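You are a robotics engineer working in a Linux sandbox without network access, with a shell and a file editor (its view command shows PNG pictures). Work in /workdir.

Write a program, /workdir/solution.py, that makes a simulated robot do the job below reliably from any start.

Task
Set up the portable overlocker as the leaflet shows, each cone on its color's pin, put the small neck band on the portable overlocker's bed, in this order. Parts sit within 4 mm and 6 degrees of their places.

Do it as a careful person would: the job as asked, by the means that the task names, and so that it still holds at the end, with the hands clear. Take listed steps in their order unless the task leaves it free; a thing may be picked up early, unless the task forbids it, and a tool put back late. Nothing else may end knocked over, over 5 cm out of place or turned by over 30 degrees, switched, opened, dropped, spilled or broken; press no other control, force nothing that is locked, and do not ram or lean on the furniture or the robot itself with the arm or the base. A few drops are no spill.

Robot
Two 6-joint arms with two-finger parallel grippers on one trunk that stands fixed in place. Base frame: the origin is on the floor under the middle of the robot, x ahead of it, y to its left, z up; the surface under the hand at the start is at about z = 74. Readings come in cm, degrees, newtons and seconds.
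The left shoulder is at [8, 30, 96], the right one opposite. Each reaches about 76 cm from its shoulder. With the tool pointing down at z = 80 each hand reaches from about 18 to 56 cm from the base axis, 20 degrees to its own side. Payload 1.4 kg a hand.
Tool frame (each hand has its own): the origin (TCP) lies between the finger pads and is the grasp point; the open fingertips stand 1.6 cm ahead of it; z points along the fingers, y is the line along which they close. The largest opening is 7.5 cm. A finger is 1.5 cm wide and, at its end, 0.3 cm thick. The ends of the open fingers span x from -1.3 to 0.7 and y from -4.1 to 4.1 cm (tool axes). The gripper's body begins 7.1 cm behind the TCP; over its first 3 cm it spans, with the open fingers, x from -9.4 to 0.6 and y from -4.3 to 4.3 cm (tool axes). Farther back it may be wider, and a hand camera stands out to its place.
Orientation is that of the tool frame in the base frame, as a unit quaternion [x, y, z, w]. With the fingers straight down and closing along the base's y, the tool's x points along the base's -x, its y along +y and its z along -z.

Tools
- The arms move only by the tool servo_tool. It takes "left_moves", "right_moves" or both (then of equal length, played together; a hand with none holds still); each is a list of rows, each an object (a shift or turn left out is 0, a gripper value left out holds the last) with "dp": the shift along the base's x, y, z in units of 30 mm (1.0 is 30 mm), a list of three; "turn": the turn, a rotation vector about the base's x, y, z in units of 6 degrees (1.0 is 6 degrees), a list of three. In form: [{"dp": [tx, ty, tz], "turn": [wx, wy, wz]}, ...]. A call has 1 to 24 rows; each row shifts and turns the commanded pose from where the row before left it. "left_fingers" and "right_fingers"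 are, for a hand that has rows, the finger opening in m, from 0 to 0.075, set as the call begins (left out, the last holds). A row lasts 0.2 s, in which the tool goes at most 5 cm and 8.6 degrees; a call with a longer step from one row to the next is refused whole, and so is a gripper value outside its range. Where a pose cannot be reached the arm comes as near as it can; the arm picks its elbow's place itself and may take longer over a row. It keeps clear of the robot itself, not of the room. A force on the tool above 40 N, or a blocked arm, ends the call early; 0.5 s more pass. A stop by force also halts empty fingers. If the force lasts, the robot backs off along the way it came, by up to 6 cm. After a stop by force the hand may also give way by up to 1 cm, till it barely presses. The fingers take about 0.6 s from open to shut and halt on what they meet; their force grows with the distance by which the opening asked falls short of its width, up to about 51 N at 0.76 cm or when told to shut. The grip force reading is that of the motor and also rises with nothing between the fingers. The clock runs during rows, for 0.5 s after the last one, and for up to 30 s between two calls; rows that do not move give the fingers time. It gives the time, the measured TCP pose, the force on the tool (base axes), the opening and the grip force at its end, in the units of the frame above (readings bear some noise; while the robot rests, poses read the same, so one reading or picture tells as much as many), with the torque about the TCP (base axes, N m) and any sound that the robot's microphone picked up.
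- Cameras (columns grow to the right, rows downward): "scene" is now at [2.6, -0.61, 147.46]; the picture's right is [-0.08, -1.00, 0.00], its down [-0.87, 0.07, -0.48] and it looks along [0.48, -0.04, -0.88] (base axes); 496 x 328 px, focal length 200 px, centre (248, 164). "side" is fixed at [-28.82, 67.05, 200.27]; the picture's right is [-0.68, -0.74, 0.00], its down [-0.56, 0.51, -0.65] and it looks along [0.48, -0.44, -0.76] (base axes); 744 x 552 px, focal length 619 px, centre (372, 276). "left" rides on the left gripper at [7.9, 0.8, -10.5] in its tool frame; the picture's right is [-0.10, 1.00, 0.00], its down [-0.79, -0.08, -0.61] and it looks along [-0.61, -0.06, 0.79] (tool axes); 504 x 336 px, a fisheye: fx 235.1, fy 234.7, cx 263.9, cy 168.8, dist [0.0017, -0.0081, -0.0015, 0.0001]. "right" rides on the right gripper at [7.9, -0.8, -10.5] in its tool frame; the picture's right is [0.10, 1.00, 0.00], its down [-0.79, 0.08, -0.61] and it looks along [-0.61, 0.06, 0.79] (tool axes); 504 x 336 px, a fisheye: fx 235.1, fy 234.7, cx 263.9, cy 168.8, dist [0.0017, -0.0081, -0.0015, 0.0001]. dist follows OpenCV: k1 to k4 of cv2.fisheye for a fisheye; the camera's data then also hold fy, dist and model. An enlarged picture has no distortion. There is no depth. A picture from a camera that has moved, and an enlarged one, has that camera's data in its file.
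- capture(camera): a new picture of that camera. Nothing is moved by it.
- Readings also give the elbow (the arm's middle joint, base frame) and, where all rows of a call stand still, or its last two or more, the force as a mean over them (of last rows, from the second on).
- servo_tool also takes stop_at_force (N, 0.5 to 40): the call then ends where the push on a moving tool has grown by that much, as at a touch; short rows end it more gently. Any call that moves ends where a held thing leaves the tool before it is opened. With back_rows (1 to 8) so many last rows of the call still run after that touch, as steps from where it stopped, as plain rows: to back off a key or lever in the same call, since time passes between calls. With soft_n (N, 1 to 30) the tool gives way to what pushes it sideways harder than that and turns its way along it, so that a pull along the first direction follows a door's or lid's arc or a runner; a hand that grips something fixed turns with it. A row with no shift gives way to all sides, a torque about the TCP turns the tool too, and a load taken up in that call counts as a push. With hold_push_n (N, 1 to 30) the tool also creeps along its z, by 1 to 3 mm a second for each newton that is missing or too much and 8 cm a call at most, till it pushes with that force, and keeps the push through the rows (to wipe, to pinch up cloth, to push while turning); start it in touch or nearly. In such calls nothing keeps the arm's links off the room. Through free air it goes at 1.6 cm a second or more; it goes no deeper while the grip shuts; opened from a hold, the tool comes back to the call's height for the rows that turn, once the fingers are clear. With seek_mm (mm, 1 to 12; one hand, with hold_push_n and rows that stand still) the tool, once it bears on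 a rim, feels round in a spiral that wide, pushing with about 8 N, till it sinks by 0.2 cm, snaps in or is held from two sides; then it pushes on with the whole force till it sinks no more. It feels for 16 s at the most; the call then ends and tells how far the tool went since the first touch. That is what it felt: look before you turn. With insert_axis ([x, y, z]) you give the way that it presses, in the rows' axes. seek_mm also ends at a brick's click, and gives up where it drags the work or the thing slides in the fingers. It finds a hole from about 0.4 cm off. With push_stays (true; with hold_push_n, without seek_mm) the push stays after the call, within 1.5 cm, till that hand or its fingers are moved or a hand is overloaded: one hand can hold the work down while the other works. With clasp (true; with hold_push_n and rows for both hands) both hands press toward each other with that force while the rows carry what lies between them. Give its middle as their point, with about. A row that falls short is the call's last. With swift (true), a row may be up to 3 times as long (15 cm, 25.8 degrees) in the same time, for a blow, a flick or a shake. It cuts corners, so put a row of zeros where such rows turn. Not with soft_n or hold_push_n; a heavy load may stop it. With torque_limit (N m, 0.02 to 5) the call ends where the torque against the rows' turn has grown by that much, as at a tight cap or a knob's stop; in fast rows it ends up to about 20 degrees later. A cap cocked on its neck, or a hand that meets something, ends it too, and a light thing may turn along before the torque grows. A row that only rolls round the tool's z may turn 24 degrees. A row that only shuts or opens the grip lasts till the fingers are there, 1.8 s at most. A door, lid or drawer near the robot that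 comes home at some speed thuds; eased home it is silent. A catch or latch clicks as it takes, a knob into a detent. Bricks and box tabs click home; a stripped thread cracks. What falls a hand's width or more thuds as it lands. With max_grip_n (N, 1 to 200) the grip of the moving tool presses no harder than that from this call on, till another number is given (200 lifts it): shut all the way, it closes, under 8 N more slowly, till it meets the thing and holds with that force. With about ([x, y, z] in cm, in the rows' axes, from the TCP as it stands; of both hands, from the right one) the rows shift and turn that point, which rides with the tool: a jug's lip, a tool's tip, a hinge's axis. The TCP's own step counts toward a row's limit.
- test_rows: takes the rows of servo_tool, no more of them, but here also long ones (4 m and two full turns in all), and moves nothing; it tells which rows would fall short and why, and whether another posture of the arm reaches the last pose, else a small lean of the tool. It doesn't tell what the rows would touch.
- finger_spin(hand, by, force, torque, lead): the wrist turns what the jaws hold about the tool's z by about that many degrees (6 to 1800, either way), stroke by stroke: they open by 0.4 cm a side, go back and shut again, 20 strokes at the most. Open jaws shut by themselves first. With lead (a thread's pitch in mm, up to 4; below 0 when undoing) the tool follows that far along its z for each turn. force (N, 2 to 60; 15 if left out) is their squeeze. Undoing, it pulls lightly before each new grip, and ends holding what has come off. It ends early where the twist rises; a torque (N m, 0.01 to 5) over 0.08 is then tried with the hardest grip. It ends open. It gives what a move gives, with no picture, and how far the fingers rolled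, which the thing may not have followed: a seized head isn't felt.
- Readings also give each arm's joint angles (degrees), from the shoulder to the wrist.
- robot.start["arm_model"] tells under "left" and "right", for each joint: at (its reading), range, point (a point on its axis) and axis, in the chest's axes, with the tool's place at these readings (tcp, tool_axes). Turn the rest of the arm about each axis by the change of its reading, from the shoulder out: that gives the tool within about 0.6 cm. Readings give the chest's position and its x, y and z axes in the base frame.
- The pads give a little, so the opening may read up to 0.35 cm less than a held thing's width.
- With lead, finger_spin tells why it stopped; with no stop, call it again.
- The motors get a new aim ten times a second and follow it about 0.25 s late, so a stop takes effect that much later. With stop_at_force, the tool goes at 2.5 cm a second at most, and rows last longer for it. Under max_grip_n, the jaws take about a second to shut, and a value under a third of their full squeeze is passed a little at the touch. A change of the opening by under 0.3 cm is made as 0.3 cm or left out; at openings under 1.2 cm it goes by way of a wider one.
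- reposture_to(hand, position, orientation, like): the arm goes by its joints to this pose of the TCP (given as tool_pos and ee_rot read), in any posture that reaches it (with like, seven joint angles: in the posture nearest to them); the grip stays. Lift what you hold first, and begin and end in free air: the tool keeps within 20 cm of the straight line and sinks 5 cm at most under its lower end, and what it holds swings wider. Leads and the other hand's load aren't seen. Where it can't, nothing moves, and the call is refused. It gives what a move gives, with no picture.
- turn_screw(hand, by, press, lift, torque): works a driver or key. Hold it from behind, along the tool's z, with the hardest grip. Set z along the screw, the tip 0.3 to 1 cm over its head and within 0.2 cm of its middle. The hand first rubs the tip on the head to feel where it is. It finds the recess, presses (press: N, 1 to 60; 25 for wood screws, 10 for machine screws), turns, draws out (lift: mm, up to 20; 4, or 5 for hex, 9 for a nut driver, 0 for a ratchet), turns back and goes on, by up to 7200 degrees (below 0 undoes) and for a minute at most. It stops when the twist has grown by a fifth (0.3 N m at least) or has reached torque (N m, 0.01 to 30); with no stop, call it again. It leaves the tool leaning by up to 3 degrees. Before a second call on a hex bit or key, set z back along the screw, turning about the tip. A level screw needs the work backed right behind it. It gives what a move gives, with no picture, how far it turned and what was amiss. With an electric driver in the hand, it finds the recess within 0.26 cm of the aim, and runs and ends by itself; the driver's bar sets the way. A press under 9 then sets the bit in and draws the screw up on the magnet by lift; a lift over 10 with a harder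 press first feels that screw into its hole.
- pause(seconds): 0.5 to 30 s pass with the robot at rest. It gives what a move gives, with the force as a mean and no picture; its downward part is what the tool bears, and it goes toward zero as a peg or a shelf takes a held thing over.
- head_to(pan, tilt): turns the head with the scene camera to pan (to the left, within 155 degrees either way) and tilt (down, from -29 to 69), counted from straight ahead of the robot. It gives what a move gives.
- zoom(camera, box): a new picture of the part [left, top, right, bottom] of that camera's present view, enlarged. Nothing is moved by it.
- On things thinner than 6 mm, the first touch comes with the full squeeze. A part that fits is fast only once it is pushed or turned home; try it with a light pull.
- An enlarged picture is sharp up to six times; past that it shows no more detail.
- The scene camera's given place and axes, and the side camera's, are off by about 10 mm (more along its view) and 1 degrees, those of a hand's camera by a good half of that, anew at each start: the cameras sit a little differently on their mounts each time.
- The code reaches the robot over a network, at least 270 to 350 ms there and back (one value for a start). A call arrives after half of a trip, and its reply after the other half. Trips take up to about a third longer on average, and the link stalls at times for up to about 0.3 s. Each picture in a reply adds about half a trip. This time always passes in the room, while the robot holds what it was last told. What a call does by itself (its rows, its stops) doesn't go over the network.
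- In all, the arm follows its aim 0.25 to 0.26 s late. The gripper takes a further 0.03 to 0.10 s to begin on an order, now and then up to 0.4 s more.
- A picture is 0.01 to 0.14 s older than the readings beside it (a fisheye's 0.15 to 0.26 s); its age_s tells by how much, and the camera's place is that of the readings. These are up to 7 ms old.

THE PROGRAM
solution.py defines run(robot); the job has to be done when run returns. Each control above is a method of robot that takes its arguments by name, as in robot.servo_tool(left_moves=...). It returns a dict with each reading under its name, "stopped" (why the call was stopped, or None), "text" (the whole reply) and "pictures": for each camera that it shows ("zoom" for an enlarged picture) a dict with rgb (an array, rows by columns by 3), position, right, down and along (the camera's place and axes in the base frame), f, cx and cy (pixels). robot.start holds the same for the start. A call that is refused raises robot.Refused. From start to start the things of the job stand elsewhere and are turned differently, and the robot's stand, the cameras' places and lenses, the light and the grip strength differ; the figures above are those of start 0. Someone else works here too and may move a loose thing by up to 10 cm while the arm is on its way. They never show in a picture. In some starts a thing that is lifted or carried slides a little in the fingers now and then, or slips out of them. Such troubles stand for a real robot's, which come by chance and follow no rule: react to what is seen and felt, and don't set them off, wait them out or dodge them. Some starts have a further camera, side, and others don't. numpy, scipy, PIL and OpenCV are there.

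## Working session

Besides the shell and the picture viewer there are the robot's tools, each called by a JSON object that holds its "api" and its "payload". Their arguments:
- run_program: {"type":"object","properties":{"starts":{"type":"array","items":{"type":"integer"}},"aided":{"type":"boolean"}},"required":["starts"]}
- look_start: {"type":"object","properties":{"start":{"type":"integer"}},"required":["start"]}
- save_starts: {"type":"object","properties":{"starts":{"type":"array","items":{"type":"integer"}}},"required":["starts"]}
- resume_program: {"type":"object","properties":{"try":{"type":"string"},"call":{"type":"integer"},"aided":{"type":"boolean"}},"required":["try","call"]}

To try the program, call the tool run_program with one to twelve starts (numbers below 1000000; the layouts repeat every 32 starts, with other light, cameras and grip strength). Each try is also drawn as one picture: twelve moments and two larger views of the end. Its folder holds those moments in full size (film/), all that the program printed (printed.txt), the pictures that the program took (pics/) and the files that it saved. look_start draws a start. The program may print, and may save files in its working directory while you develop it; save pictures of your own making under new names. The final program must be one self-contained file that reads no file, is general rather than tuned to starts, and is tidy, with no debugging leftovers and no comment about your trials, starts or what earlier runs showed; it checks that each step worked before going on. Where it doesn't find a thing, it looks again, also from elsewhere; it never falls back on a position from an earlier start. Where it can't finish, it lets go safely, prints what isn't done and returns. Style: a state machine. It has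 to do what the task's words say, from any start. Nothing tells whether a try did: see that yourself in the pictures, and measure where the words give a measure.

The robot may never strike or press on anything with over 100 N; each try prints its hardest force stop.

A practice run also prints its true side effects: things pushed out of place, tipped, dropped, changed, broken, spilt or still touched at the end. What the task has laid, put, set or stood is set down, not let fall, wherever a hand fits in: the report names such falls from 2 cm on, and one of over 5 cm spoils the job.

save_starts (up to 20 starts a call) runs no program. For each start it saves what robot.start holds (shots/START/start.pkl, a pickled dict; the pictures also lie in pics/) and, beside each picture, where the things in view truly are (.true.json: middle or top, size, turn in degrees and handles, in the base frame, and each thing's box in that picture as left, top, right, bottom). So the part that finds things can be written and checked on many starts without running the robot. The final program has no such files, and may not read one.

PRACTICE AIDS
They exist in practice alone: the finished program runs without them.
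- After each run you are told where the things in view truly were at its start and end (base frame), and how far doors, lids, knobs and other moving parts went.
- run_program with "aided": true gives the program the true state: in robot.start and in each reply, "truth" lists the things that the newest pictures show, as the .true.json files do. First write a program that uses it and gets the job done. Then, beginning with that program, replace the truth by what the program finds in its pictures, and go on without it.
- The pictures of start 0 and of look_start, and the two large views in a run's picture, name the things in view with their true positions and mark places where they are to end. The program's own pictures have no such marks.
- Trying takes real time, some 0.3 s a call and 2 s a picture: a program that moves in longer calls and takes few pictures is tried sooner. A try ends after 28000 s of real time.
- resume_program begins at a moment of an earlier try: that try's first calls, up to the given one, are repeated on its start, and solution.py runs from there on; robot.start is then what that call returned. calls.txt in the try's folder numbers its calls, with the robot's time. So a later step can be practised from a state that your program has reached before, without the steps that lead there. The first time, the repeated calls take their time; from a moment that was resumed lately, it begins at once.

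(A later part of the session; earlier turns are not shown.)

```bash
cd /workdir && cat src/a_math.py src/b_shapes.py src/d_models.py
```

```text
from copy import copy
from enum import Enum
from functools import lru_cache
from itertools import product

import cv2
import numpy as np
from scipy.spatial import ConvexHull
from scipy.spatial.distance import cdist
from scipy.spatial.transform import Rotation

X, Y, Z = np.eye(3)


# --------------------------------------------------------------------------- poses (cm, degrees)

def unit(v):
    v = np.asarray(v, float)
    return v / np.maximum(np.linalg.norm(v, axis=-1, keepdims=True), 1e-9)


def norm(v):
    return float(np.linalg.norm(v))


def wrap(angle, period=360.0):
    return (angle + period / 2) % period - period / 2


def spin(vector):
    """Rotation matrix of a rotation vector in degrees."""
    return cv2.Rodrigues(np.radians(np.asarray(vector, float)))[0]


def spins(vectors):
    return Rotation.from_rotvec(vectors, degrees=True).as_matrix()


def spin_of(matrix):
    return np.degrees(Rotation.from_matrix(matrix).as_rotvec())


def spin_onto(a, b):
    """The shortest rotation that takes direction a to direction b."""
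    a, b = unit(a), unit(b)
    axis = np.cross(a, b)
    return spin(unit(axis) * np.degrees(np.arctan2(norm(axis), a @ b)))


def angle_between(a, b):
    return float(np.degrees(np.arccos(np.clip(unit(a) @ unit(b), -1, 1))))


def heading(v):
    return float(np.degrees(np.arctan2(v[1], v[0])))


class Pose:
    """A rigid transform: p is its origin, the columns of R are its axes."""

    def __init__(self, p=(0, 0, 0), R=None):
        self.p = np.array(p, float)
        self.R = np.eye(3) if R is None else np.array(R, float)

    def __matmul__(self, other):
        return Pose(self.p + self.R @ other.p, self.R @ other.R)

    def __call__(self, points):
        return np.asarray(points, float) @ self.R.T + self.p

    def local(self, points):
        return (np.asarray(points, float) - self.p) @ self.R

    def inv(self):
        return Pose(-self.R.T @ self.p, self.R.T)

    def shifted(self, by):
        return Pose(self.p + by, self.R)

    def moved(self, twist, pivot=None):
        """Shifted by twist[:3] and turned by twist[3:] about the pivot, both in outer axes."""
        pivot = self.p if pivot is None else pivot
        turn = spin(twist[3:])
        return Pose(pivot + turn @ (self.p - pivot) + twist[:3], turn @ self.R)

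    def twist_to(self, other):
        return np.r_[other.p - self.p, spin_of(other.R @ self.R.T)]

    @property
    def yaw(self):
        return heading(self.R[:, 0])

    @property
    def tilt(self):
        return angle_between(self.R[:, 2], Z)


def upright(p, yaw=0.0):
    return Pose(p, spin(Z * yaw))


# --------------------------------------------------------------------------- shapes

class Shape:
    """A solid with a distance function and the outline that it shows to an eye.

    An outline has one row per sample: point, tangent, outward normal and weight; the samples lie a step apart.
    The solid fills the convex hulls of its pieces and lies between the corners low and high.
    """

    def __init__(self, colour=None, weight=0.0, step=0.0, solid=True):
        self.colour, self.weight, self.step, self.solid = colour, weight, step, solid

    def crossed(self, points, rays, enter, leave):
        """Which rays pass through the solid between these depths."""
        depth = enter[:, None] + (leave - enter)[:, None] * midpoints(12)
        probes = points[:, None] + depth[..., None] * rays[:, None]
        return self.distance(probes.reshape(-1, 3)).reshape(len(points), -1).min(1) < -0.03


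def outline_rows(points, tangents, normals, weights):
    rows = np.empty((len(points), 10))
    rows[:, 0:3], rows[:, 3:6], rows[:, 6:9], rows[:, 9] = points, tangents, normals, weights
    return rows


def midpoints(count):
    return (np.arange(count) + 0.5) / count


class Box(Shape):
    """A box with rounded edges; its inner edges count with the weight crease."""

    def __init__(self, xs, ys, zs, radius=0.0, colour=None, weight=1.0, crease=0.0, foot=0.3, step=0.35):
        super().__init__(colour, weight, step)
        self.low, self.high = np.sort(np.array([xs, ys, zs], float), axis=1).T
        self.centre, self.radius, self.crease = (self.low + self.high) / 2, radius, crease
        self.core = np.maximum((self.high - self.low) / 2 - radius, 0)
        rows = []
        for a, b, c in ((0, 1, 2), (1, 2, 0), (2, 0, 1)):
            for sb, sc in ((1, 1), (1, -1), (-1, 1), (-1, -1)):
                along, u, v = np.eye(3)[a], sb * np.eye(3)[b], sc * np.eye(3)[c]
                count = max(int(round(2 * self.core[a] / step)), 1)
                spine = self.centre + (u + v) * self.core + np.outer(2 * midpoints(count) - 1, along * self.core)
                share = foot if (u + v)[2] < 0 else 1.0
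                rows.append(np.c_[spine, np.tile(np.r_[along, u, v, share], (count, 1))])
        self.edges = np.vstack(rows)
        self.pieces = [np.array(list(product(*zip(self.low, self.high))))]

    def distance(self, points):
        d = np.abs(points - self.centre) - self.core
        out = np.maximum(d, 0)
        inner = np.minimum(np.maximum(np.maximum(d[:, 0], d[:, 1]), d[:, 2]), 0)
        return np.sqrt(np.einsum('ij,ij->i', out, out)) + inner - self.radius

    def outline(self, eye):
        spine, along, u, v, share = np.split(self.edges, [3, 6, 9, 12], axis=1)
        a, b = ((eye - spine) * u).sum(1), ((eye - spine) * v).sum(1)
        front_a, front_b = a > self.radius, b > self.radius
        graze = np.arccos(np.clip(self.radius / np.maximum(np.hypot(a, b), 1e-6), 0, 1))
        angle = np.arctan2(b, a) + np.where(front_a, graze, -graze)
        angle = np.where(front_a != front_b, angle, np.pi / 4)
        normals = np.cos(angle)[:, None] * u + np.sin(angle)[:, None] * v
        weights = np.where(front_a != front_b, 1.0, np.where(front_a, -self.crease, 0.0))
        return outline_rows(spine + self.radius * normals, along, normals, weights * share[:, 0] * self.weight)


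def rounded_rim(core, radius, step):
    """Points round a rounded rectangle, and the outward direction at each."""
    angle = 2 * np.pi * midpoints(4 * max(int(round(np.pi / 2 * radius / step)), 1 if core.any() else 3))
    radial = np.c_[np.cos(angle), np.sin(angle), 0 * angle]
    centres = np.sign(radial) * core
    for out, along in ((X, Y), (-X, Y), (Y, X), (-Y, X)):
        count = int(round(2 * core @ along / step))
        centres = np.vstack([centres, out * core + np.outer(2 * midpoints(count) - 1, along * core)])
        radial = np.vstack([radial, np.tile(out, (count, 1))])
    return centres + radius * radial, radial


class Lathe(Shape):
    """An upright body of revolution; profile is (radius, height) from the foot up.

    With a core, the axis is a rectangle of these half sizes, which makes a prism with rounded corners.
    """

    def __init__(self, x, y, profile, colour=None, weight=1.0, crease=0.0, foot=1.0, step=0.2, core=(0, 0)):
        super().__init__(colour, weight, step)
        self.axis, self.crease, self.foot = np.array([x, y, 0.0]), crease, foot
        self.profile, self.core = np.array(profile, float), np.r_[core, 0.0]
        slope = np.diff(self.profile, axis=0)
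        self.normals = np.vstack([[0, -1], unit(slope[:, ::-1] * [1, -1]), [0, 1]])
        self.rims = [rounded_rim(self.core, r, step) for r, _ in self.profile]
        reach = self.core + self.profile[:, 0].max() * (X + Y)
        self.low, self.high = self.axis - reach + self.profile[0, 1] * Z, self.axis + reach + self.profile[-1, 1] * Z
        self.pieces = [np.vstack([self.axis + points + z * Z for (points, _), z in zip(self.rims, self.profile[:, 1])])]

    def distance(self, points):
        (x, y, _), z = np.maximum(np.abs(points - self.axis) - self.core, 0).T, points[:, 2]
        side = np.hypot(x, y) - np.interp(z, self.profile[:, 1], self.profile[:, 0])
        ends = np.maximum(self.low[2] - z, z - self.high[2])
        return np.hypot(np.maximum(side, 0), np.maximum(ends, 0)) + np.minimum(np.maximum(side, ends), 0)

    def flanks(self, eye, corner):
        """The lines along which the eye's rays graze the surface round one corner of the core."""
        eye = eye - corner
        for start, end, (nr, nz) in zip(self.profile, self.profile[1:], self.normals[1:]):
            if nr < 0.3:
                continue
            r, z = (start + np.outer(midpoints(max(int(round(norm(end - start) / self.step)), 1)), end - start)).T
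            cosine = (nr * r[0] + nz * (z[0] - eye[2])) / (nr * max(np.hypot(eye[0], eye[1]), 1e-6))
            for sign in (1, -1):
                angle = np.arctan2(eye[1], eye[0]) + sign * np.arccos(np.clip(cosine, -1, 1))
                radial = np.array([np.cos(angle), np.sin(angle), 0])
                yield outline_rows(corner + np.outer(r, radial) + np.outer(z, Z), nr * Z - nz * radial,
                                   nr * radial + nz * Z, float(abs(cosine) < 1 and min(radial * corner) >= 0))

    def outline(self, eye):
        eye = eye - self.axis
        rows = []
        for k, (points, radial) in enumerate(self.rims):
            points = points + self.profile[k, 1] * Z
            below, above = (n[0] * radial + n[1] * Z for n in self.normals[k:k + 2])
            sees_below, sees_above = ((eye - points) * below).sum(1) > 0, ((eye - points) * above).sum(1) > 0
            bend = np.linalg.det(self.normals[k:k + 2])
            weights = np.where(sees_below != sees_above, float(bend > 0), -self.crease * sees_below * (bend > 0.7))
            rows.append(outline_rows(points, radial[:, [1, 0, 2]] * [-1, 1, 0], unit(below + above),
                                     weights * (self.foot if k == 0 else 1.0)))
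        for corner in sorted({(x * self.core[0], y * self.core[1], 0) for x in (1, -1) for y in (1, -1)}):
            rows += self.flanks(eye, np.array(corner))
        rows = np.vstack(rows)
        rows[:, :3] += self.axis
        rows[:, 9] *= self.weight
        return rows


class Patch(Shape):
    """The edge of a level area: a rectangle of half sizes core, grown by a radius.

    It shows from the side that facing tells. Its colour lies within it, or without if it is the mouth of a hollow.
    """

    def __init__(self, x, y, z, radius, colour, weight=1.0, core=(0, 0), facing=1, mouth=False, step=0.2):
        super().__init__(colour, weight, step, solid=False)
        points, radial = rounded_rim(np.r_[core, 0.0], radius, step)
        self.rows = outline_rows(points + [x, y, z], np.cross(Z, radial), -radial if mouth else radial, weight)
        self.facing, self.least = facing, 0.4 if mouth else 0.12

    def outline(self, eye):
        rows = self.rows.copy()
        rows[:, 9] *= self.facing * unit(eye - rows[:, :3])[:, 2] > self.least
        return rows


class Wire(Shape):
    """A line of outline whose outer side is known."""

    def __init__(self, corners, outward, colour, weight=1.0, step=0.25):
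        super().__init__(colour, weight, step, solid=False)
        corners = np.array(corners, float)
        self.rows = np.vstack([
            outline_rows(a + np.outer(midpoints(max(int(round(norm(b - a) / step)), 1)), b - a), unit(b - a), outward, weight)
            for a, b in zip(corners, corners[1:])])

    def outline(self, eye):
        return self.rows.copy()


class Hull(Shape):
    """The convex hull of some corners, grown by a margin."""

    def __init__(self, corners, margin=0.0):
        super().__init__()
        corners = np.array(corners, float)
        self.planes = np.unique(ConvexHull(corners).equations.round(5), axis=0) - [0, 0, 0, margin]
        self.low, self.high, self.pieces = corners.min(0) - margin, corners.max(0) + margin, [corners]

    def distance(self, points):
        return (points @ self.planes[:, :3].T + self.planes[:, 3]).max(1)

    def crossed(self, points, rays, enter, leave):
        height, rate = points @ self.planes[:, :3].T + self.planes[:, 3], rays @ self.planes[:, :3].T
        depth = -height / np.where(np.abs(rate) < 1e-9, 1e-9, rate)
        first, last = np.where(rate < 0, depth, -np.inf).max(1), np.where(rate < 0, np.inf, depth).min(1)
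        return np.maximum(first, enter) < np.minimum(last, leave) - 0.03


class Balls(Shape):
    def __init__(self, centres, radii):
        super().__init__()
        self.centres, self.radii = centres, radii
        self.low, self.high = (centres - radii[:, None]).min(0), (centres + radii[:, None]).max(0)
        self.pieces = centres[:, None] + 1.05 * radii[:, None, None] * unit(list(product((-1, 0, 1), repeat=3)))

    def distance(self, points):
        return (cdist(points, self.centres) - self.radii).min(1)

    def crossed(self, points, rays, enter, leave):
        apart = self.centres - points[:, None]
        depth = np.clip(np.einsum('nmk,nk->nm', apart, rays), enter[:, None], leave[:, None])
        return (np.linalg.norm(apart - depth[..., None] * rays[:, None], axis=2) < self.radii).any(1)


def near_box(points, low, high, reach):
    """Indices of the points that lie within their reach of the box."""
    gap = np.maximum(low - points, points - high)
    return np.flatnonzero(np.maximum(np.maximum(gap[:, 0], gap[:, 1]), gap[:, 2]) < reach)


class Body:
    """Shapes that move together."""

    def __init__(self, shapes, pose=None):
        self.shapes, self.pose = shapes, pose or Pose()
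        self.solids = [s for s in shapes if s.solid]

    def at(self, pose):
        return Body(self.shapes, pose)

    def bounds(self):
        return np.min([s.low for s in self.solids], 0), np.max([s.high for s in self.solids], 0)

    def limit(self, points, distances):
        """Lowers each of the distances to that of its point from the body."""
        local = self.pose.local(points)
        close = near_box(local, *self.bounds(), distances)
        if len(close):
            local, best = local[close], distances[close]
            for shape in self.solids:
                chosen = near_box(local, shape.low, shape.high, best)
                if len(chosen):
                    best[chosen] = np.minimum(best[chosen], shape.distance(local[chosen]))
            distances[close] = best

    def hides(self, points, eye):
        """Which of the points lie behind the body or in it, seen from the eye."""
        points, eye = self.pose.local(points), self.pose.local(eye)
        lengths = np.linalg.norm(eye - points, axis=1)
        rays = (eye - points) / lengths[:, None]
        inverse = 1 / np.where(np.abs(rays) < 1e-9, 1e-9, rays)
        hidden = np.zeros(len(points), bool)
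        for shape in self.solids:
            a, b = (shape.low - points) * inverse, (shape.high - points) * inverse
            enter, leave = np.maximum(np.minimum(a, b).max(1), 0), np.minimum(np.maximum(a, b).min(1), lengths)
            test = np.flatnonzero((enter < leave) & ~hidden)
            if len(test):
                hidden[test] = shape.crossed(points[test], rays[test], enter[test], leave[test])
        return hidden

    def outline(self, eye):
        """Outline rows in the outer frame, with tangents a step long, and the colour within each."""
        local = self.pose.local(eye)
        drawn = [s for s in self.shapes if s.weight]
        parts = [s.outline(local) for s in drawn]
        counts, rows = [len(p) for p in parts], np.vstack(parts)
        colours = np.repeat([COLOUR_NAMES.index(s.colour) for s in drawn], counts)
        rows[:, 3:6] *= np.repeat([s.step for s in drawn], counts)[:, None]
        rows[:, :9] = (rows[:, :9].reshape(-1, 3) @ self.pose.R.T).reshape(-1, 9)
        rows[:, :3] += self.pose.p
        return rows, colours


# --------------------------------------------------------------------------- the things of the job

# The overlocker's frame lies on the table under the tree's socket, with x along the row of pins.
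PINS = {'blue': 12.2, 'green': 5.2, 'red': -5.2, 'yellow': -12.2}
PLATE_TOP, PIN_TOP, SOCKET_TOP, BASE_TOP, BED_TOP = 3.5, 11.0, 6.7, 2.2, 9.5
MACHINE_MIDDLE, TRAY = np.array([0, -12, 5.0]), (9.66, -29.7)


def machine_shapes():
    shapes = [
        Box((-16.07, 15.8), (-4.65, 3.88), (0, PLATE_TOP), 0.27, 'white'),
        Box((-16.08, 16.0), (-26.95, -4.78), (0.5, 2.36), 0.4, 'teal', 0.7, foot=0.5),
        Box((-10.23, 0.97), (-26.45, -7.23), (BASE_TOP, BED_TOP), 0.27, 'white', crease=0.3),
        Hull([(x, y, z) for x in (1, 15.8) for y, z in ((-16, 2), (-5, 2), (-5, 8), (-5.8, 10), (-8, 10.9), (-16, 10.9))]),
        Box((1.1, 15.86), (-26.65, -15.8), (BASE_TOP, BED_TOP), 0.3, 'white', 0.5, foot=0),
        Hull([(x, y, z) for x in (1, 16) for y, z in ((-26.6, 9), (-26, 11.2), (-24, 12.6), (-16, 12.6), (-16, 9))]),
        Box((4.1, 16.1), (-23.0, -15.8), (11, 25.6), 1.7, 'white', 0.3, foot=0),
        Box((-3.72, 4.14), (-22.96, -16.05), (16.7, 25.54), 0.6, 'teal', foot=1),
        Box((-2.6, 0.3), (-23.4, -17.8), (BED_TOP, 10.6), weight=0),
        Box((-1.8, 0.3), (-21.3, -17.8), (BED_TOP, 16.7), weight=0),
        Box((5, 15), (-24.6, -23), (20.5, 23.5), weight=0),
        Box((16, 17.9), (-23, -16), (9, 16), weight=0),
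        Lathe(*TRAY, [(0.53, 0.8), (0.53, 2.15), (0.43, 2.25)], 'teal', foot=0.5, core=(5.44, 2.2)),
        Patch(*TRAY, 2.26, 0.26, 'lit', 0.4, (5.44, 2.2), mouth=True),
        Wire([(-9.9, -26.5, 2.35), (0.7, -26.5, 2.35)], unit(Z + 0.6 * Y), 'teal'),
        Wire([(1.4, -26.7, 2.35), (15.5, -26.7, 2.35)], unit(Z + 0.6 * Y), 'teal'),
        Box((-1.09, 1.09), (-1.09, 1.09), (PLATE_TOP, SOCKET_TOP), 0, 'grey', crease=0.5, step=0.2, foot=1),
        Patch(0, 0, SOCKET_TOP, 0.05, 'dark', core=(0.5, 0.5))]
    for colour, x in PINS.items():
        shapes += [Patch(x, 0, PLATE_TOP, 3.28, colour, step=0.3),
                   Lathe(x, 0, [(0.29, PLATE_TOP), (0.29, PIN_TOP - 0.2), (0.15, PIN_TOP)], colour, foot=0, step=0.3)]
    return shapes + [Lathe(-13.15, y, [(0.3, BASE_TOP), (0.3, 3.6)], 'metal', 0.5, foot=0) for y in (-23, -11)]


def cone_shapes(colour):
    return [Lathe(0, 0, [(2.75, 1.05), (2.84, 1.55), (2.05, 9.8), (1.67, 10.39)], colour, foot=0.5),
            Lathe(0, 0, [(1.29, 10.39), (1.15, 11.3)], 'white', 0.6),
            Lathe(0, 0, [(2.33, 0), (2.3, 1.05)], 'white', 0.3),
            Patch(0, 0, 11.3, 0.84, 'dark', 0.6), Patch(0, 0, -0.01, 1.97, 'lit', facing=-1, mouth=True)]


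def holder_shapes():
    return [Lathe(0, 0, [(2.39, 0), (2.39, 0.4)], 'grey', crease=0.7, foot=0.7),
            Lathe(0, 0, [(1.74, 0.4), (1.52, 3.0), (1.2, 3.4)], 'grey', crease=0.5, foot=0),
            Patch(0, 0, 3.4, 0.36, 'dark'), Patch(0, 0, 0.41, 1.75, 'lit', 0.6, mouth=True)]


def extension_shapes():
    return [Box((-9.6, 9.6), (-2.75, 2.75), (0, 7.3), 0.35, 'white', crease=0.3)]


def catcher_shapes():
    shell = Lathe(0, 0, [(0.56, 0), (0.56, 4)], 'grey', foot=0.5, core=(4.94, 1.69))
    shell.solid = False
    return [shell, Patch(0, 0, 4.01, 0.31, 'lit', 0.7, (4.94, 1.69), mouth=True), Box((-5.3, 5.3), (-2.1, 2.1), (0, 0.25), weight=0),
            *(Box((-5.2, 5.2), (2.0 * s, 2.25 * s), (0, 4), weight=0) for s in (1, -1)),
            *(Box((5.25 * s, 5.5 * s), (-1.95, 1.95), (0, 4), weight=0) for s in (1, -1))]


def tree_shapes():
    return [Lathe(0, 0, [(0.01, 0), (0.1, 0.3)], 'metal', step=0.15, core=(0.38, 0.38)),
            Box((-0.49, 0.49), (-0.49, 0.49), (0.3, 3.4), 0.05, 'metal', foot=0, step=0.15),
            Lathe(0, 0, [(0.45, 3.4), (0.45, 13.9)], 'metal', 0.5, foot=0),
            Lathe(0, 0, [(0.74, 13.9), (0.74, 16.1)], 'grey'),
            Lathe(0, 0, [(0.3, 16.1), (0.3, 27.4)], 'metal', 0.3, foot=0),
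            Box((-13.2, 13.2), (-0.7, 0.7), (27.4, 28.4), 0.25, 'white', foot=1),
            Box((-12.7, 12.7), (-0.1, 0.1), (26.4, 27.4), weight=0)]


def block_shapes():
    """The block that the tree stands in at first, in the tree's frame."""
    return [Box((-2, 2), (-2, 2), (0, 3.2), weight=0)]


def band_shapes():
    return [Box((-8.2, 8.2), (-3.3, 3.3), (0, 0.22), 0, 'grey', foot=1)]
```

```bash
cd /workdir && cat src/e_arm.py dev/dbg.py dev/sv.py dev/replay.py dev/bench.py dev/lib.py dev/build.py
```

```text
# --------------------------------------------------------------------------- the arms' build

# Joints: azimuth, shoulder, elbow, wrist pitch, wrist yaw, roll.
JOINT_LOW = np.array([-125, -85, 14, -88, -84, -118.0])
JOINT_HIGH = np.array([125, 112, 170, 88, 84, 118.0])
UPPER_ARM, FOREARM, FOREARM_OFFSET, WRIST_LINK = 26.4, 24.5, 6.0, 7.43
WRIST_TO_TCP = np.array([4.4, 0, 16.6])
POINTING_DOWN = np.diag([-1.0, 1, -1])
MAX_OPENING, FINGER_TIP = 7.5, 1.6


def about(axis, angles):
    """Rotation matrices about a coordinate axis (0, 1 or 2), one for each angle."""
    angles = np.radians(np.asarray(angles, float))
    a, b = (axis + 1) % 3, (axis + 2) % 3
    result = np.zeros(angles.shape + (3, 3))
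    result[..., axis, axis] = 1
    result[..., a, a] = result[..., b, b] = np.cos(angles)
    result[..., b, a], result[..., a, b] = np.sin(angles), -np.sin(angles)
    return result


def aimed(yaw, tilt):
    """The tool's axes when its fingers lean from straight down by tilt, toward the heading yaw."""
    return about(2, yaw) @ about(1, -tilt) @ POINTING_DOWN


def arm_base(side):
    return np.array([6.0, 30.0 * side, 96.0])


class Posture:
    """Where the links of an arm are, for each row of joint angles."""

    def __init__(self, side, joints):
        self.side, self.joints = side, np.atleast_2d(joints)
        azimuth, shoulder, elbow, pitch, yaw, roll = self.joints.T
        plane = about(2, azimuth)
        self.outward, self.hinge = plane[:, :, 0], plane[:, :, 1]
        self.shoulder = arm_base(side) + 2 * self.outward
        self.elbow = self.shoulder + UPPER_ARM * self.leaning(shoulder)
        self.forearm = self.elbow + FOREARM_OFFSET * self.leaning(shoulder + elbow - 90)
        self.pitch = self.forearm + FOREARM * self.leaning(shoulder + elbow)
        self.wrist = self.pitch + WRIST_LINK * self.leaning(shoulder + elbow + pitch)
        pitched = plane @ about(1, shoulder + elbow + pitch - 180) @ POINTING_DOWN
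        self.yaw_axis = pitched[:, :, 0]
        self.R = pitched @ about(0, yaw) @ about(2, roll)
        self.p = self.wrist + self.R @ WRIST_TO_TCP

    def leaning(self, angles):
        return np.sin(np.radians(angles))[:, None] * self.outward + np.cos(np.radians(angles))[:, None] * Z

    def turning(self, axes, centres):
        """The tool's twist per degree about these axes."""
        axes = np.broadcast_to(axes, self.p.shape)
        return np.c_[np.radians(np.cross(axes, self.p - centres)), axes]

    def error_modes(self):
        """Twists by which the true tool may differ from its reading, each at its usual size."""
        base, zero = arm_base(self.side), np.zeros_like(self.p)
        azimuth = np.radians(self.joints[:, :1])
        swivel, nod = self.turning(Z, base), self.turning(self.hinge, self.pitch)
        overhang = ((self.p - self.pitch) * self.outward).sum(1, keepdims=True) / 15
        modes = [0.3 * swivel, 0.15 * swivel * np.sin(azimuth), 0.15 * swivel * np.cos(azimuth),
                 0.35 * self.turning(self.hinge, self.shoulder), 0.4 * self.turning(self.hinge, self.elbow),
                 2.1 * nod, 0.35 * nod * overhang,
                 1.4 * self.turning(self.yaw_axis, self.wrist), 2.3 * self.turning(self.R[:, :, 2], self.wrist),
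                 0.15 * np.c_[zero, self.hinge * self.joints[:, 1:2] / 45]]
        for k, axis in enumerate(np.eye(3)):
            modes += [0.25 * np.c_[self.R[:, :, k], zero], 0.35 * np.c_[zero, self.R[:, :, k]],
                      0.9 * np.c_[zero + axis, zero], 0.5 * self.turning(axis, base), 0.35 * np.c_[zero, zero + axis]]
        modes += [size * np.tile(row, (len(zero), 1)) for size, row in zip(LOCAL_ERROR, np.eye(6))]
        return np.stack(modes, -1)

    def link_balls(self):
        """Centres of the balls that stand for the links; LINK_RADII has their sizes."""
        motor = -4.5 * self.yaw_axis
        return np.stack([a + share * (b - a) for a, b, shares in (
            (self.shoulder, self.elbow, (0.3, 0.53, 0.76, 1)), (self.forearm, self.pitch, (0, 0.2, 0.4, 0.6, 0.8, 1)),
            (self.pitch, self.wrist, (0.5, 1)), (self.pitch + motor, self.wrist + motor, (0.5, 1))) for share in shares], 1)


LINK_RADII = np.array([4.5, 4.5, 5.5, 6, 6, 4.5, 4, 4, 4, 5, 5, 4.2, 3.8, 3.8])
LOCAL_ERROR = np.array([0.1, 0.1, 0.1, 0.16, 0.16, 0.16])  # the last six modes, which hold only near one posture


def joints_for(side, p, R):
    """Joint angles for each tool pose, and by how many degrees they keep within their ranges."""
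    p, R = np.reshape(p, (-1, 3)), np.reshape(R, (-1, 3, 3))
    wrist = p - R @ WRIST_TO_TCP - arm_base(side)
    azimuth, radius = np.degrees(np.arctan2(wrist[:, 1], wrist[:, 0])), np.hypot(wrist[:, 0], wrist[:, 1])
    local = about(2, -azimuth) @ R
    lean = (np.degrees(np.arctan2(local[:, 0, 2], local[:, 2, 2])) + 60) % 360 - 60
    rest = POINTING_DOWN @ about(1, 180 - lean) @ local
    yaw = np.degrees(np.arctan2(-rest[:, 1, 2], rest[:, 2, 2]))
    roll = np.degrees(np.arctan2(-rest[:, 0, 1], rest[:, 0, 0]))
    out, up = radius - 2 - WRIST_LINK * np.sin(np.radians(lean)), wrist[:, 2] - WRIST_LINK * np.cos(np.radians(lean))
    lower = np.hypot(FOREARM, FOREARM_OFFSET)
    cosine = (out ** 2 + up ** 2 - UPPER_ARM ** 2 - lower ** 2) / (2 * UPPER_ARM * lower)
    bend = np.arccos(np.clip(cosine, -1, 1))
    shoulder = np.degrees(np.arctan2(out, up) - np.arctan2(lower * np.sin(bend), UPPER_ARM + lower * np.cos(bend)))
    elbow = np.degrees(bend + np.arctan2(FOREARM_OFFSET, FOREARM))
    joints = np.c_[azimuth, shoulder, elbow, lean - shoulder - elbow, yaw, roll]
    room = np.minimum(joints - JOINT_LOW, JOINT_HIGH - joints)
    room[:, 2] = np.minimum(room[:, 2], 400 * (1 - cosine) - 6)
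    return joints, np.minimum(room.min(1), 2 * (radius - 10))


def finger_section(z):
    """A finger's thickness and the x of its slanted edge, at this z of the tool frame."""
    levels = [-7, -5.8, -4.5, -1.3, FINGER_TIP]
    return np.interp(z, levels, [2.8, 2.7, 2.15, 0.81, 0.29]), np.interp(z, levels, [-8.8, -8.4, -6.3, -3.1, -0.45])


@lru_cache(maxsize=None)
def hand_balls(side, opening):
    """Rows of x, y, z and radius of the balls that stand for the gripper and its camera."""
    balls = []
    for z in (1.43, 0.9, 0.2, -0.6, -1.5, -2.5, -3.6, -4.8, -6.2):
        thickness, edge = finger_section(z)
        radius = thickness / 2
        count = int(np.ceil((0.6 - edge - thickness) / max(0.55, 0.9 * thickness))) + 1
        balls += [(x, sign * (opening / 2 + radius), z, radius)
                  for x in np.linspace(edge + radius, 0.6 - radius, count) for sign in (1, -1)]
    balls += [(finger_section(z)[1] + 0.3, sign * (opening / 2 + 0.3), z, 0.3)
              for z in np.arange(-7, -0.5, 0.7) for sign in (1, -1)]
    balls += [(x, y, -8.5, 1.7) for x in (-8, -5.6, -3.2, -0.8) for y in (-3, -1, 1, 3)]
    balls += [(x, y, -7.7, 0.8) for x in (-8.8, 0) for y in (-3.7, -1.9, 0, 1.9, 3.7)]
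    balls += [(-4.4, 0, -11.6, 3.6), (-4.4, 0, -14.2, 3.6), (-8.2, 0, -11.3, 2.4), (8.5, 0.8 * side, -11.3, 2.3)]
    balls += [(x, 0.09 * x * side, -9.5 - 0.2 * x, 1.0) for x in (0.5, 2, 3.5, 5)]
    return np.array(balls)


@lru_cache(maxsize=None)
def hand_shapes(opening):
    """The gripper, as it hides things from a camera."""
    hulls = [[(x, y, z) for x in (-9.4, 0.6) for y in (-4.5, 4.5) for z in (-6.3, -10)],
             [(x, y, z) for x in (-9.5, -1.2) for y in (-3.2, 3.2) for z in (-9, -17)]]
    for sign in (1, -1):
        for levels in ((FINGER_TIP, -1.3), (-1.3, -4.5), (-4.5, -5.8), (-5.8, -8.5)):
            hulls.append([(x, sign * (opening / 2 + y), z) for z in levels for thickness, edge in [finger_section(z)]
                          for x in (edge, 0.6) for y in (0, thickness)])
    return [Hull(corners, 0.15) for corners in hulls]


def finger_edges(opening):
    """The fingers' outline as their own camera sees it."""
    shapes = []
    for sign in (1, -1):
        def line(corners, outward, weight=1.0):
            return Wire([(x, sign * (opening / 2 + y), z) for x, y, z in corners], outward, 'dark', weight)
        shapes += [line([(0.6, 0.3, 1.45), (0.6, 0.81, -1.3), (0.6, 2.15, -4.5)], sign * Y),
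                   line([(-0.76, 0, 1.2), (-1.88, 0.02, 0), (-3.3, 0.12, -1.5), (-4.63, 0.2, -3)], -sign * Y),
                   line([(0.6, 0.1, FINGER_TIP), (0.6, 0.2, FINGER_TIP)], Z, 4.0)]
    return shapes
import pickle,time,traceback,os
np.set_printoptions(suppress=True,precision=2,linewidth=200)
T0=time.time(); DBG={'n':0,'truth':None,'calls':0}; LOGF=open('log.txt','w')
def say(*a): print(f'[{DBG["calls"]}|{DBG.get("clock",0):.0f}|{time.time()-T0:.0f}]',*a,flush=True,file=LOGF)
_call=Rig.call
def call(self,control,**kw):
    try: r=_call(self,control,**kw)
    except Exception as e: say('REFUSED',control,e); raise
    DBG['calls']+=1; DBG['clock']=r.get('clock',DBG.get('clock',0))
    if r.get('truth') and r.get('pictures'): DBG['truth']=r['truth']
    if r.get('stopped'): say('STOPPED',str(r['stopped'])[:110])
    if 'sound' in r.get('text','').lower(): say('SOUND',[l for l in r['text'].split('\n') if 'sound' in l.lower()])
    DBG['last']=r
    return r
Rig.call=call
def overlay(pic,bodies,tag,others=(),scale=2):
    im=cv2.resize((255*(pic.rgb[...,::-1]/255.)**.75).astype(np.uint8),None,fx=scale,fy=scale,interpolation=cv2.INTER_CUBIC)
    for b in bodies:
        e=Edges(pic,b,[o for o in bodies if o is not b]+list(others),b.pose.p)
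        for u,w in zip(e.pixels,e.crease):
            cv2.circle(im,tuple(np.round(((u+.5)*scale-.5)*8).astype(int)),6,(255,255,0) if w else (255,0,255),-1,cv2.LINE_AA,3)
    cv2.imwrite(f'o{DBG["calls"]:04d}_{tag}.jpg',im,[1,85])
def true_machine():
    for t in DBG['truth'] or []:
        if 'top' in t: DBG['M']=upright(t['top'],t['yaw'])@Pose((11,17,-9.5))
    return DBG.get('M')
def versus(bench,part):
    M=true_machine()
    if M is None: return ''
    mine=bench.machine.pose.local(part.middle); C=[t for t in DBG['truth'] if t['name'].split()[-1]==part.name.split()[-1] and 'centre' in t]
    if not C: return 'untold'
    t=min(C,key=lambda t:norm(M.local(t['centre'])-mine))
    return f"err {mine-M.local(t['centre'])} true tilt {t.get('tilt')} yaw {t.get('yaw')}"
_refit=Bench.refit
def refit(self,part,pictures,cov,search=False):
    b=part.pose; q=_refit(self,part,pictures,cov,search); d=b.twist_to(part.pose)
    say(f'refit {part.name} q{q:.2f} at',self.machine.pose.local(part.pose.p),f't{part.pose.tilt:.1f} y{part.pose.yaw:.1f} d{norm(d[:3]):.2f}/{norm(d[3:]):.1f}',versus(self,part))
    for i,p in enumerate(pictures): overlay(p,[part.body,self.machine],part.name.split()[-1]+str(i),self.things(part))
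    return q
Bench.refit=refit
_learn=Arm.learn
def learn(self,pic,lm,others):
    b=self.tool; f=_learn(self,pic,lm,others); d=b.twist_to(self.tool)
    if (f.quality<.5 and f.agreed>15) or norm(d[:3])>.3 or norm(d[3:])>.6 or not self.calibrated: say(f'learn {self.name} q{f.quality:.2f} n{f.agreed:.0f}',d)
    if not self.calibrated: overlay(pic,[lm],'cal',others,1)
    return f
Arm.learn=learn
_fm=Arm.find_mount
def fm(self,pic):
    q,m=_fm(self,pic); say(f'mount {self.name} q{q:.2f}',self.given_mount.twist_to(m),pic.white); return q,m
Arm.find_mount=fm
_survey=Bench.survey
def survey(self):
    p=_survey(self); overlay(p,[self.machine]+[q.body for q in self.parts if q.pose],'survey',scale=1)
    lost=[q.name for q in self.parts if not q.pose]; say('survey M',self.machine.pose.p,f'{self.machine.pose.yaw:.1f}','lost',lost,'heaps',len(self.heaps))
    return p
Bench.survey=survey
_lower=Hands.lower
def lower(self,part,goal,force):
    h=_lower(self,part,goal,force); say(f'lower F{force} h {h:.2f}',goal.local(part.pose.p)[:2],part.arm.force); return h
Hands.lower=lower
_grip=Hands.grip
def grip(self,part,arm,grasp,hold):
    try: _grip(self,part,arm,grasp,hold)
    finally: say('grip',arm.opening,'of',grasp.width)
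Hands.grip=grip
def traced(name):
    f=getattr(Job,name)
    def g(self):
        if name not in('plan','survey'): say('==',name.upper(),self.step.name)
        try: r=f(self)
        except Setback as e: say('!! SETBACK',e); raise
        if name=='plan':
            l=self.leg; d=lambda s:s and f'{s.cost:.1f}(t{angle_between(s.tool.R[:,2],-Z):.0f} h{heading(s.tool.R[:,2]):.0f})'
            say(f'== PLAN {self.step.name} {l.cost:.1f} {l.arm.name} w{l.grasp.width}',self.part.pose.p,d(l.pick),d(l.place),'final' if l.final else f'via {l.target.p} {l.target.yaw:.0f}/{l.target.tilt:.0f}','air' if l.taker else '','yield' if self.hands.heaps_yield else '')
        return r
    setattr(Job,name,g)
for _s in State:
    if _s is not State.END: traced(_s.name.lower())
def txt(r): return (r['text'].split('clock')[0]+'|'+r['text'].split('head pan')[1][20:]).replace('\n',' ')[:600]
FITS=[]; _fit=fit_pose
def fit_pose(body,pictures,covariance,others=(),pivot=None,search=True):
    pics=[(int(p.rgb.sum()),p.pose,p.white,list(p.blockers)) for p in pictures]
    f=_fit(body,pictures,covariance,others,pivot,search)
    if pictures[0].rgb.shape[1]<600: FITS.append(dict(call=DBG['calls'],pics=pics,body=body,cov=covariance,others=list(others),pivot=pivot,search=search,fit=f,truth=DBG['truth']))
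    return f
def dump():
    import sys,types
    m=types.ModuleType(__name__); m.__dict__.update(globals()); sys.modules[__name__]=m
    pickle.dump(FITS,open('fits.pkl','wb'))
_run=run
def run(robot):
    try: _run(robot)
    finally: dump(); print(f'real {time.time()-T0:.0f}s, cpu {time.process_time():.0f}s, {DBG["calls"]} calls')
SETBACKS_A_STEP=int(2)
exec(open('/workdir/dev/lib.py').read())
SV=sorted(glob.glob('/workdir/runs/01[23]_*/survey.pkl'),key=lambda f:int(f.split('start')[1].split('/')[0]))
def stno(f): return int(f.split('start')[1].split('/')[0])
def uniq(TR):
    T=[]
    for t in TR:
        if not any(t['name']==u['name'] and t.get('centre')==u.get('centre') and t.get('top')==u.get('top') for u in T): T.append(t)
    return T
def trueM(T):
    t=[t for t in T if 'top' in t][0]; return upright(t['top'],t['yaw'])@Pose((11,17,-9.5))
def equalised(D):
    p,f=D['pano'],D['full']; rgb=np.array(p['rgb']); h,w=f['rgb'].shape[:2]
    s=p['f']/f['f']; out=[]
    big=cv2.warpAffine(np.asarray(f['rgb']),np.array([[s,0,p['cx']-.5-s*(f['cx']-.5)],[0,s,p['cy']-.5-s*(f['cy']-.5)]]),rgb.shape[1::-1],borderMode=cv2.BORDER_REPLICATE)
    res=rgb.astype(np.float32)
    for r in range(0,rgb.shape[0],h):
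        for c in range(0,rgb.shape[1],w):
            a,b=[cv2.GaussianBlur(x[r:r+h,c:c+w].astype(np.float32).mean(2),(0,0),25) for x in(big,rgb)]
            res[r:r+h,c:c+w]*=(a/b)[...,None]; out.append(np.percentile(a/b,[5,50,95]))
    return {**p,'rgb':np.clip(res,0,255).astype(np.uint8)},np.array(out)
exec(open('/workdir/dev/lib.py').read())
class Mouth(Patch): pass
class U(pickle.Unpickler):
    def find_class(self,m,n): return globals()[n] if n in globals() and not m.startswith(('numpy','scipy','builtins','copyreg')) else super().find_class(m,n)
class Run:
    def __init__(s,d):
        s.d=glob.glob(f'/workdir/runs/{d}*')[0]; s.fits=U(open(s.d+'/fits.pkl','rb')).load(); s.files={}
        for f in glob.glob(s.d+'/pics/*.png'):
            if 'scene' not in f and 'side' not in f: s.files[int(cv2.imread(f).sum())]=f
    def pics(s,r):
        out=[]
        for key,pose,white,bl in r['pics']:
            f=s.files[key]; d=json.load(open(f[:-3]+'json')); d['rgb']=cv2.imread(f)[...,::-1].copy()
            p=Picture(d,white); p.pose=pose; p.blockers=bl; out.append(p)
        return out
    def at(s,call): return [r for r in s.fits if r['call']==call]
def is_machine(r): return len(r['body'].shapes)>20
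def show(pics,body,others,out,reach=4,half=60,scale=6):
    ims=[]
    for p in pics:
        e=Edges(p,body,others,body.pose.p); off,cl=e.measure(reach)
        im=cv2.resize((255*(p.rgb[...,::-1]/255.)**.7).astype(np.uint8),None,fx=scale,fy=scale,interpolation=cv2.INTER_CUBIC)
        T=lambda u:tuple(np.round((u+.5)*scale-.5).astype(int))
        for u,n,o,c in zip(e.pixels,e.normals,off,cl):
            cv2.circle(im,T(u),1,(255,0,255),-1); cv2.line(im,T(u),T(u+o*n),(0,255,0) if c>.3 else (0,200,255) if c>.1 else (0,0,255),1); cv2.circle(im,T(u+o*n),2,(0,255,0) if c>.3 else (0,200,255) if c>.1 else (0,0,255),-1)
        c=(e.pixels.min(0)+e.pixels.max(0))/2; h=max(half,int(np.ptp(e.pixels,axis=0).max()/2+8))
        x,y=(c*scale).astype(int); im=cv2.copyMakeBorder(im,*[h*scale]*4,0)[y:y+2*h*scale,x:x+2*h*scale]
        ims.append(cv2.resize(im,(600,600),interpolation=cv2.INTER_AREA))
    return ims
exec(open('/workdir/dev/replay.py').read())
def kind_of(r):
    b=r['body']; h=b.bounds()[1][2] if b.solids else 0
    return 'machine' if is_machine(r) else {3.4:'holder',11.3:'cone',7.3:'extension',4.0:'catcher',28.4:'tree'}.get(round(h,1))
def fresh(r):
    k=kind_of(r)
    return Body(cone_shapes(r['body'].shapes[0].colour) if k=='cone' else globals()[k+'_shapes'](),r['body'].pose)
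def cases(run):
    R=Run(run); TM=None; cam=None
    for r in R.fits:
        for t in r['truth'] or []:
            if 'top' in t: TM=upright(t['top'],t['yaw'])@Pose((11,17,-9.5))
        k=kind_of(r)
        if k in(None,'machine') or not r['others']: continue
        M=r['others'][0].pose; mid=np.mean(r['body'].bounds(),0)
        C=[M(TM.local(t['centre'])) for t in r['truth'] if t['name'].split()[-1]==k and 'centre' in t]
        if not C: continue
        yield R,r,k,min(C,key=lambda c:norm(c-r['fit'].pose(mid))),mid
def bench(run,f,kinds=None,verbose=False,perturb=0):
    res={}; g=np.random.default_rng(1); t=0
    for R,r,k,true,mid in cases(run):
        if kinds and k not in kinds: continue
        P=R.pics(r); b=fresh(r)
        if perturb: b=b.at(b.pose.moved(perturb*np.linalg.cholesky(r['cov'])@g.standard_normal(6),r['pivot']))
        t0=time.time(); fit=f(b,P,r['cov'],r['others'],b.pose(mid),r['search']); t+=time.time()-t0
        e=fit.pose(mid)-true; res.setdefault(k,[]).append((*e,norm(e),fit.quality,norm(r['fit'].pose(mid)-true)))
        if verbose: print(r['call'],k,r['search'],e,f'q{fit.quality:.2f} n{fit.agreed:.0f}','was',r['fit'].pose(mid)-true)
    for k,v in res.items():
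        v=np.array(v); print(k,len(v),'mean',v[:,:3].mean(0),'rms',np.sqrt((v[:,:3]**2).mean(0)),f'max {v[:,3].max():.2f} q {v[:,4].mean():.2f} min {v[:,4].min():.2f} | was rms {np.sqrt((v[:,5]**2).mean()):.2f} now {np.sqrt((v[:,3]**2).mean()):.2f}')
    print(f'{t:.1f}s')
import glob,os
import resource; resource.setrlimit(resource.RLIMIT_AS,(3000<<20,3000<<20)); os.environ["OPENBLAS_NUM_THREADS"]="1"
for f in sorted(glob.glob('/workdir/src/[a-z]_*.py')): exec(compile(open(f).read(),f,'exec'))
import pickle,sys,time,json
sys.path.insert(0,'/workdir/dev')
from mont import mont
np.set_printoptions(suppress=True,precision=2,linewidth=170)
def draw(pic,bodies,scale=1,others=(),gamma=1,shade=True):
    im=(255*(pic.rgb[...,::-1]/255.)**gamma).astype(np.uint8)
    if shade: im[pic.free==0,1]=np.minimum(im[pic.free==0,1],235)+20
    im=cv2.resize(im,None,fx=scale,fy=scale,interpolation=cv2.INTER_CUBIC)
    for b in bodies:
        e=Edges(pic,b,[o for o in bodies if o is not b]+list(others),b.pose.p)
        for u,w in zip(e.pixels,e.crease):
            cv2.circle(im,tuple(np.round(((u+.5)*scale-.5)*8).astype(int)),7,(255,255,0) if w else (255,0,255),-1,cv2.LINE_AA,3)
    return im
def load(f): return pickle.load(open(f,'rb'))
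def first(d): return list(d['pictures'].values())[0]
def toolpose(d,h): return Pose(d[h+'_tool_pos'],Rotation.from_quat(d[h+'_ee_rot']).as_matrix())
import glob,sys
s=''.join(open(f).read() for f in sorted(glob.glob('/workdir/src/[a-z]_*.py')))
for f in sys.argv[1:]: s+='\n\n'+open('/workdir/dev/'+f+'.py').read()
open('/workdir/solution.py','w').write(s); compile(s,'solution.py','exec'); print(s.count('\n'),'lines')
```

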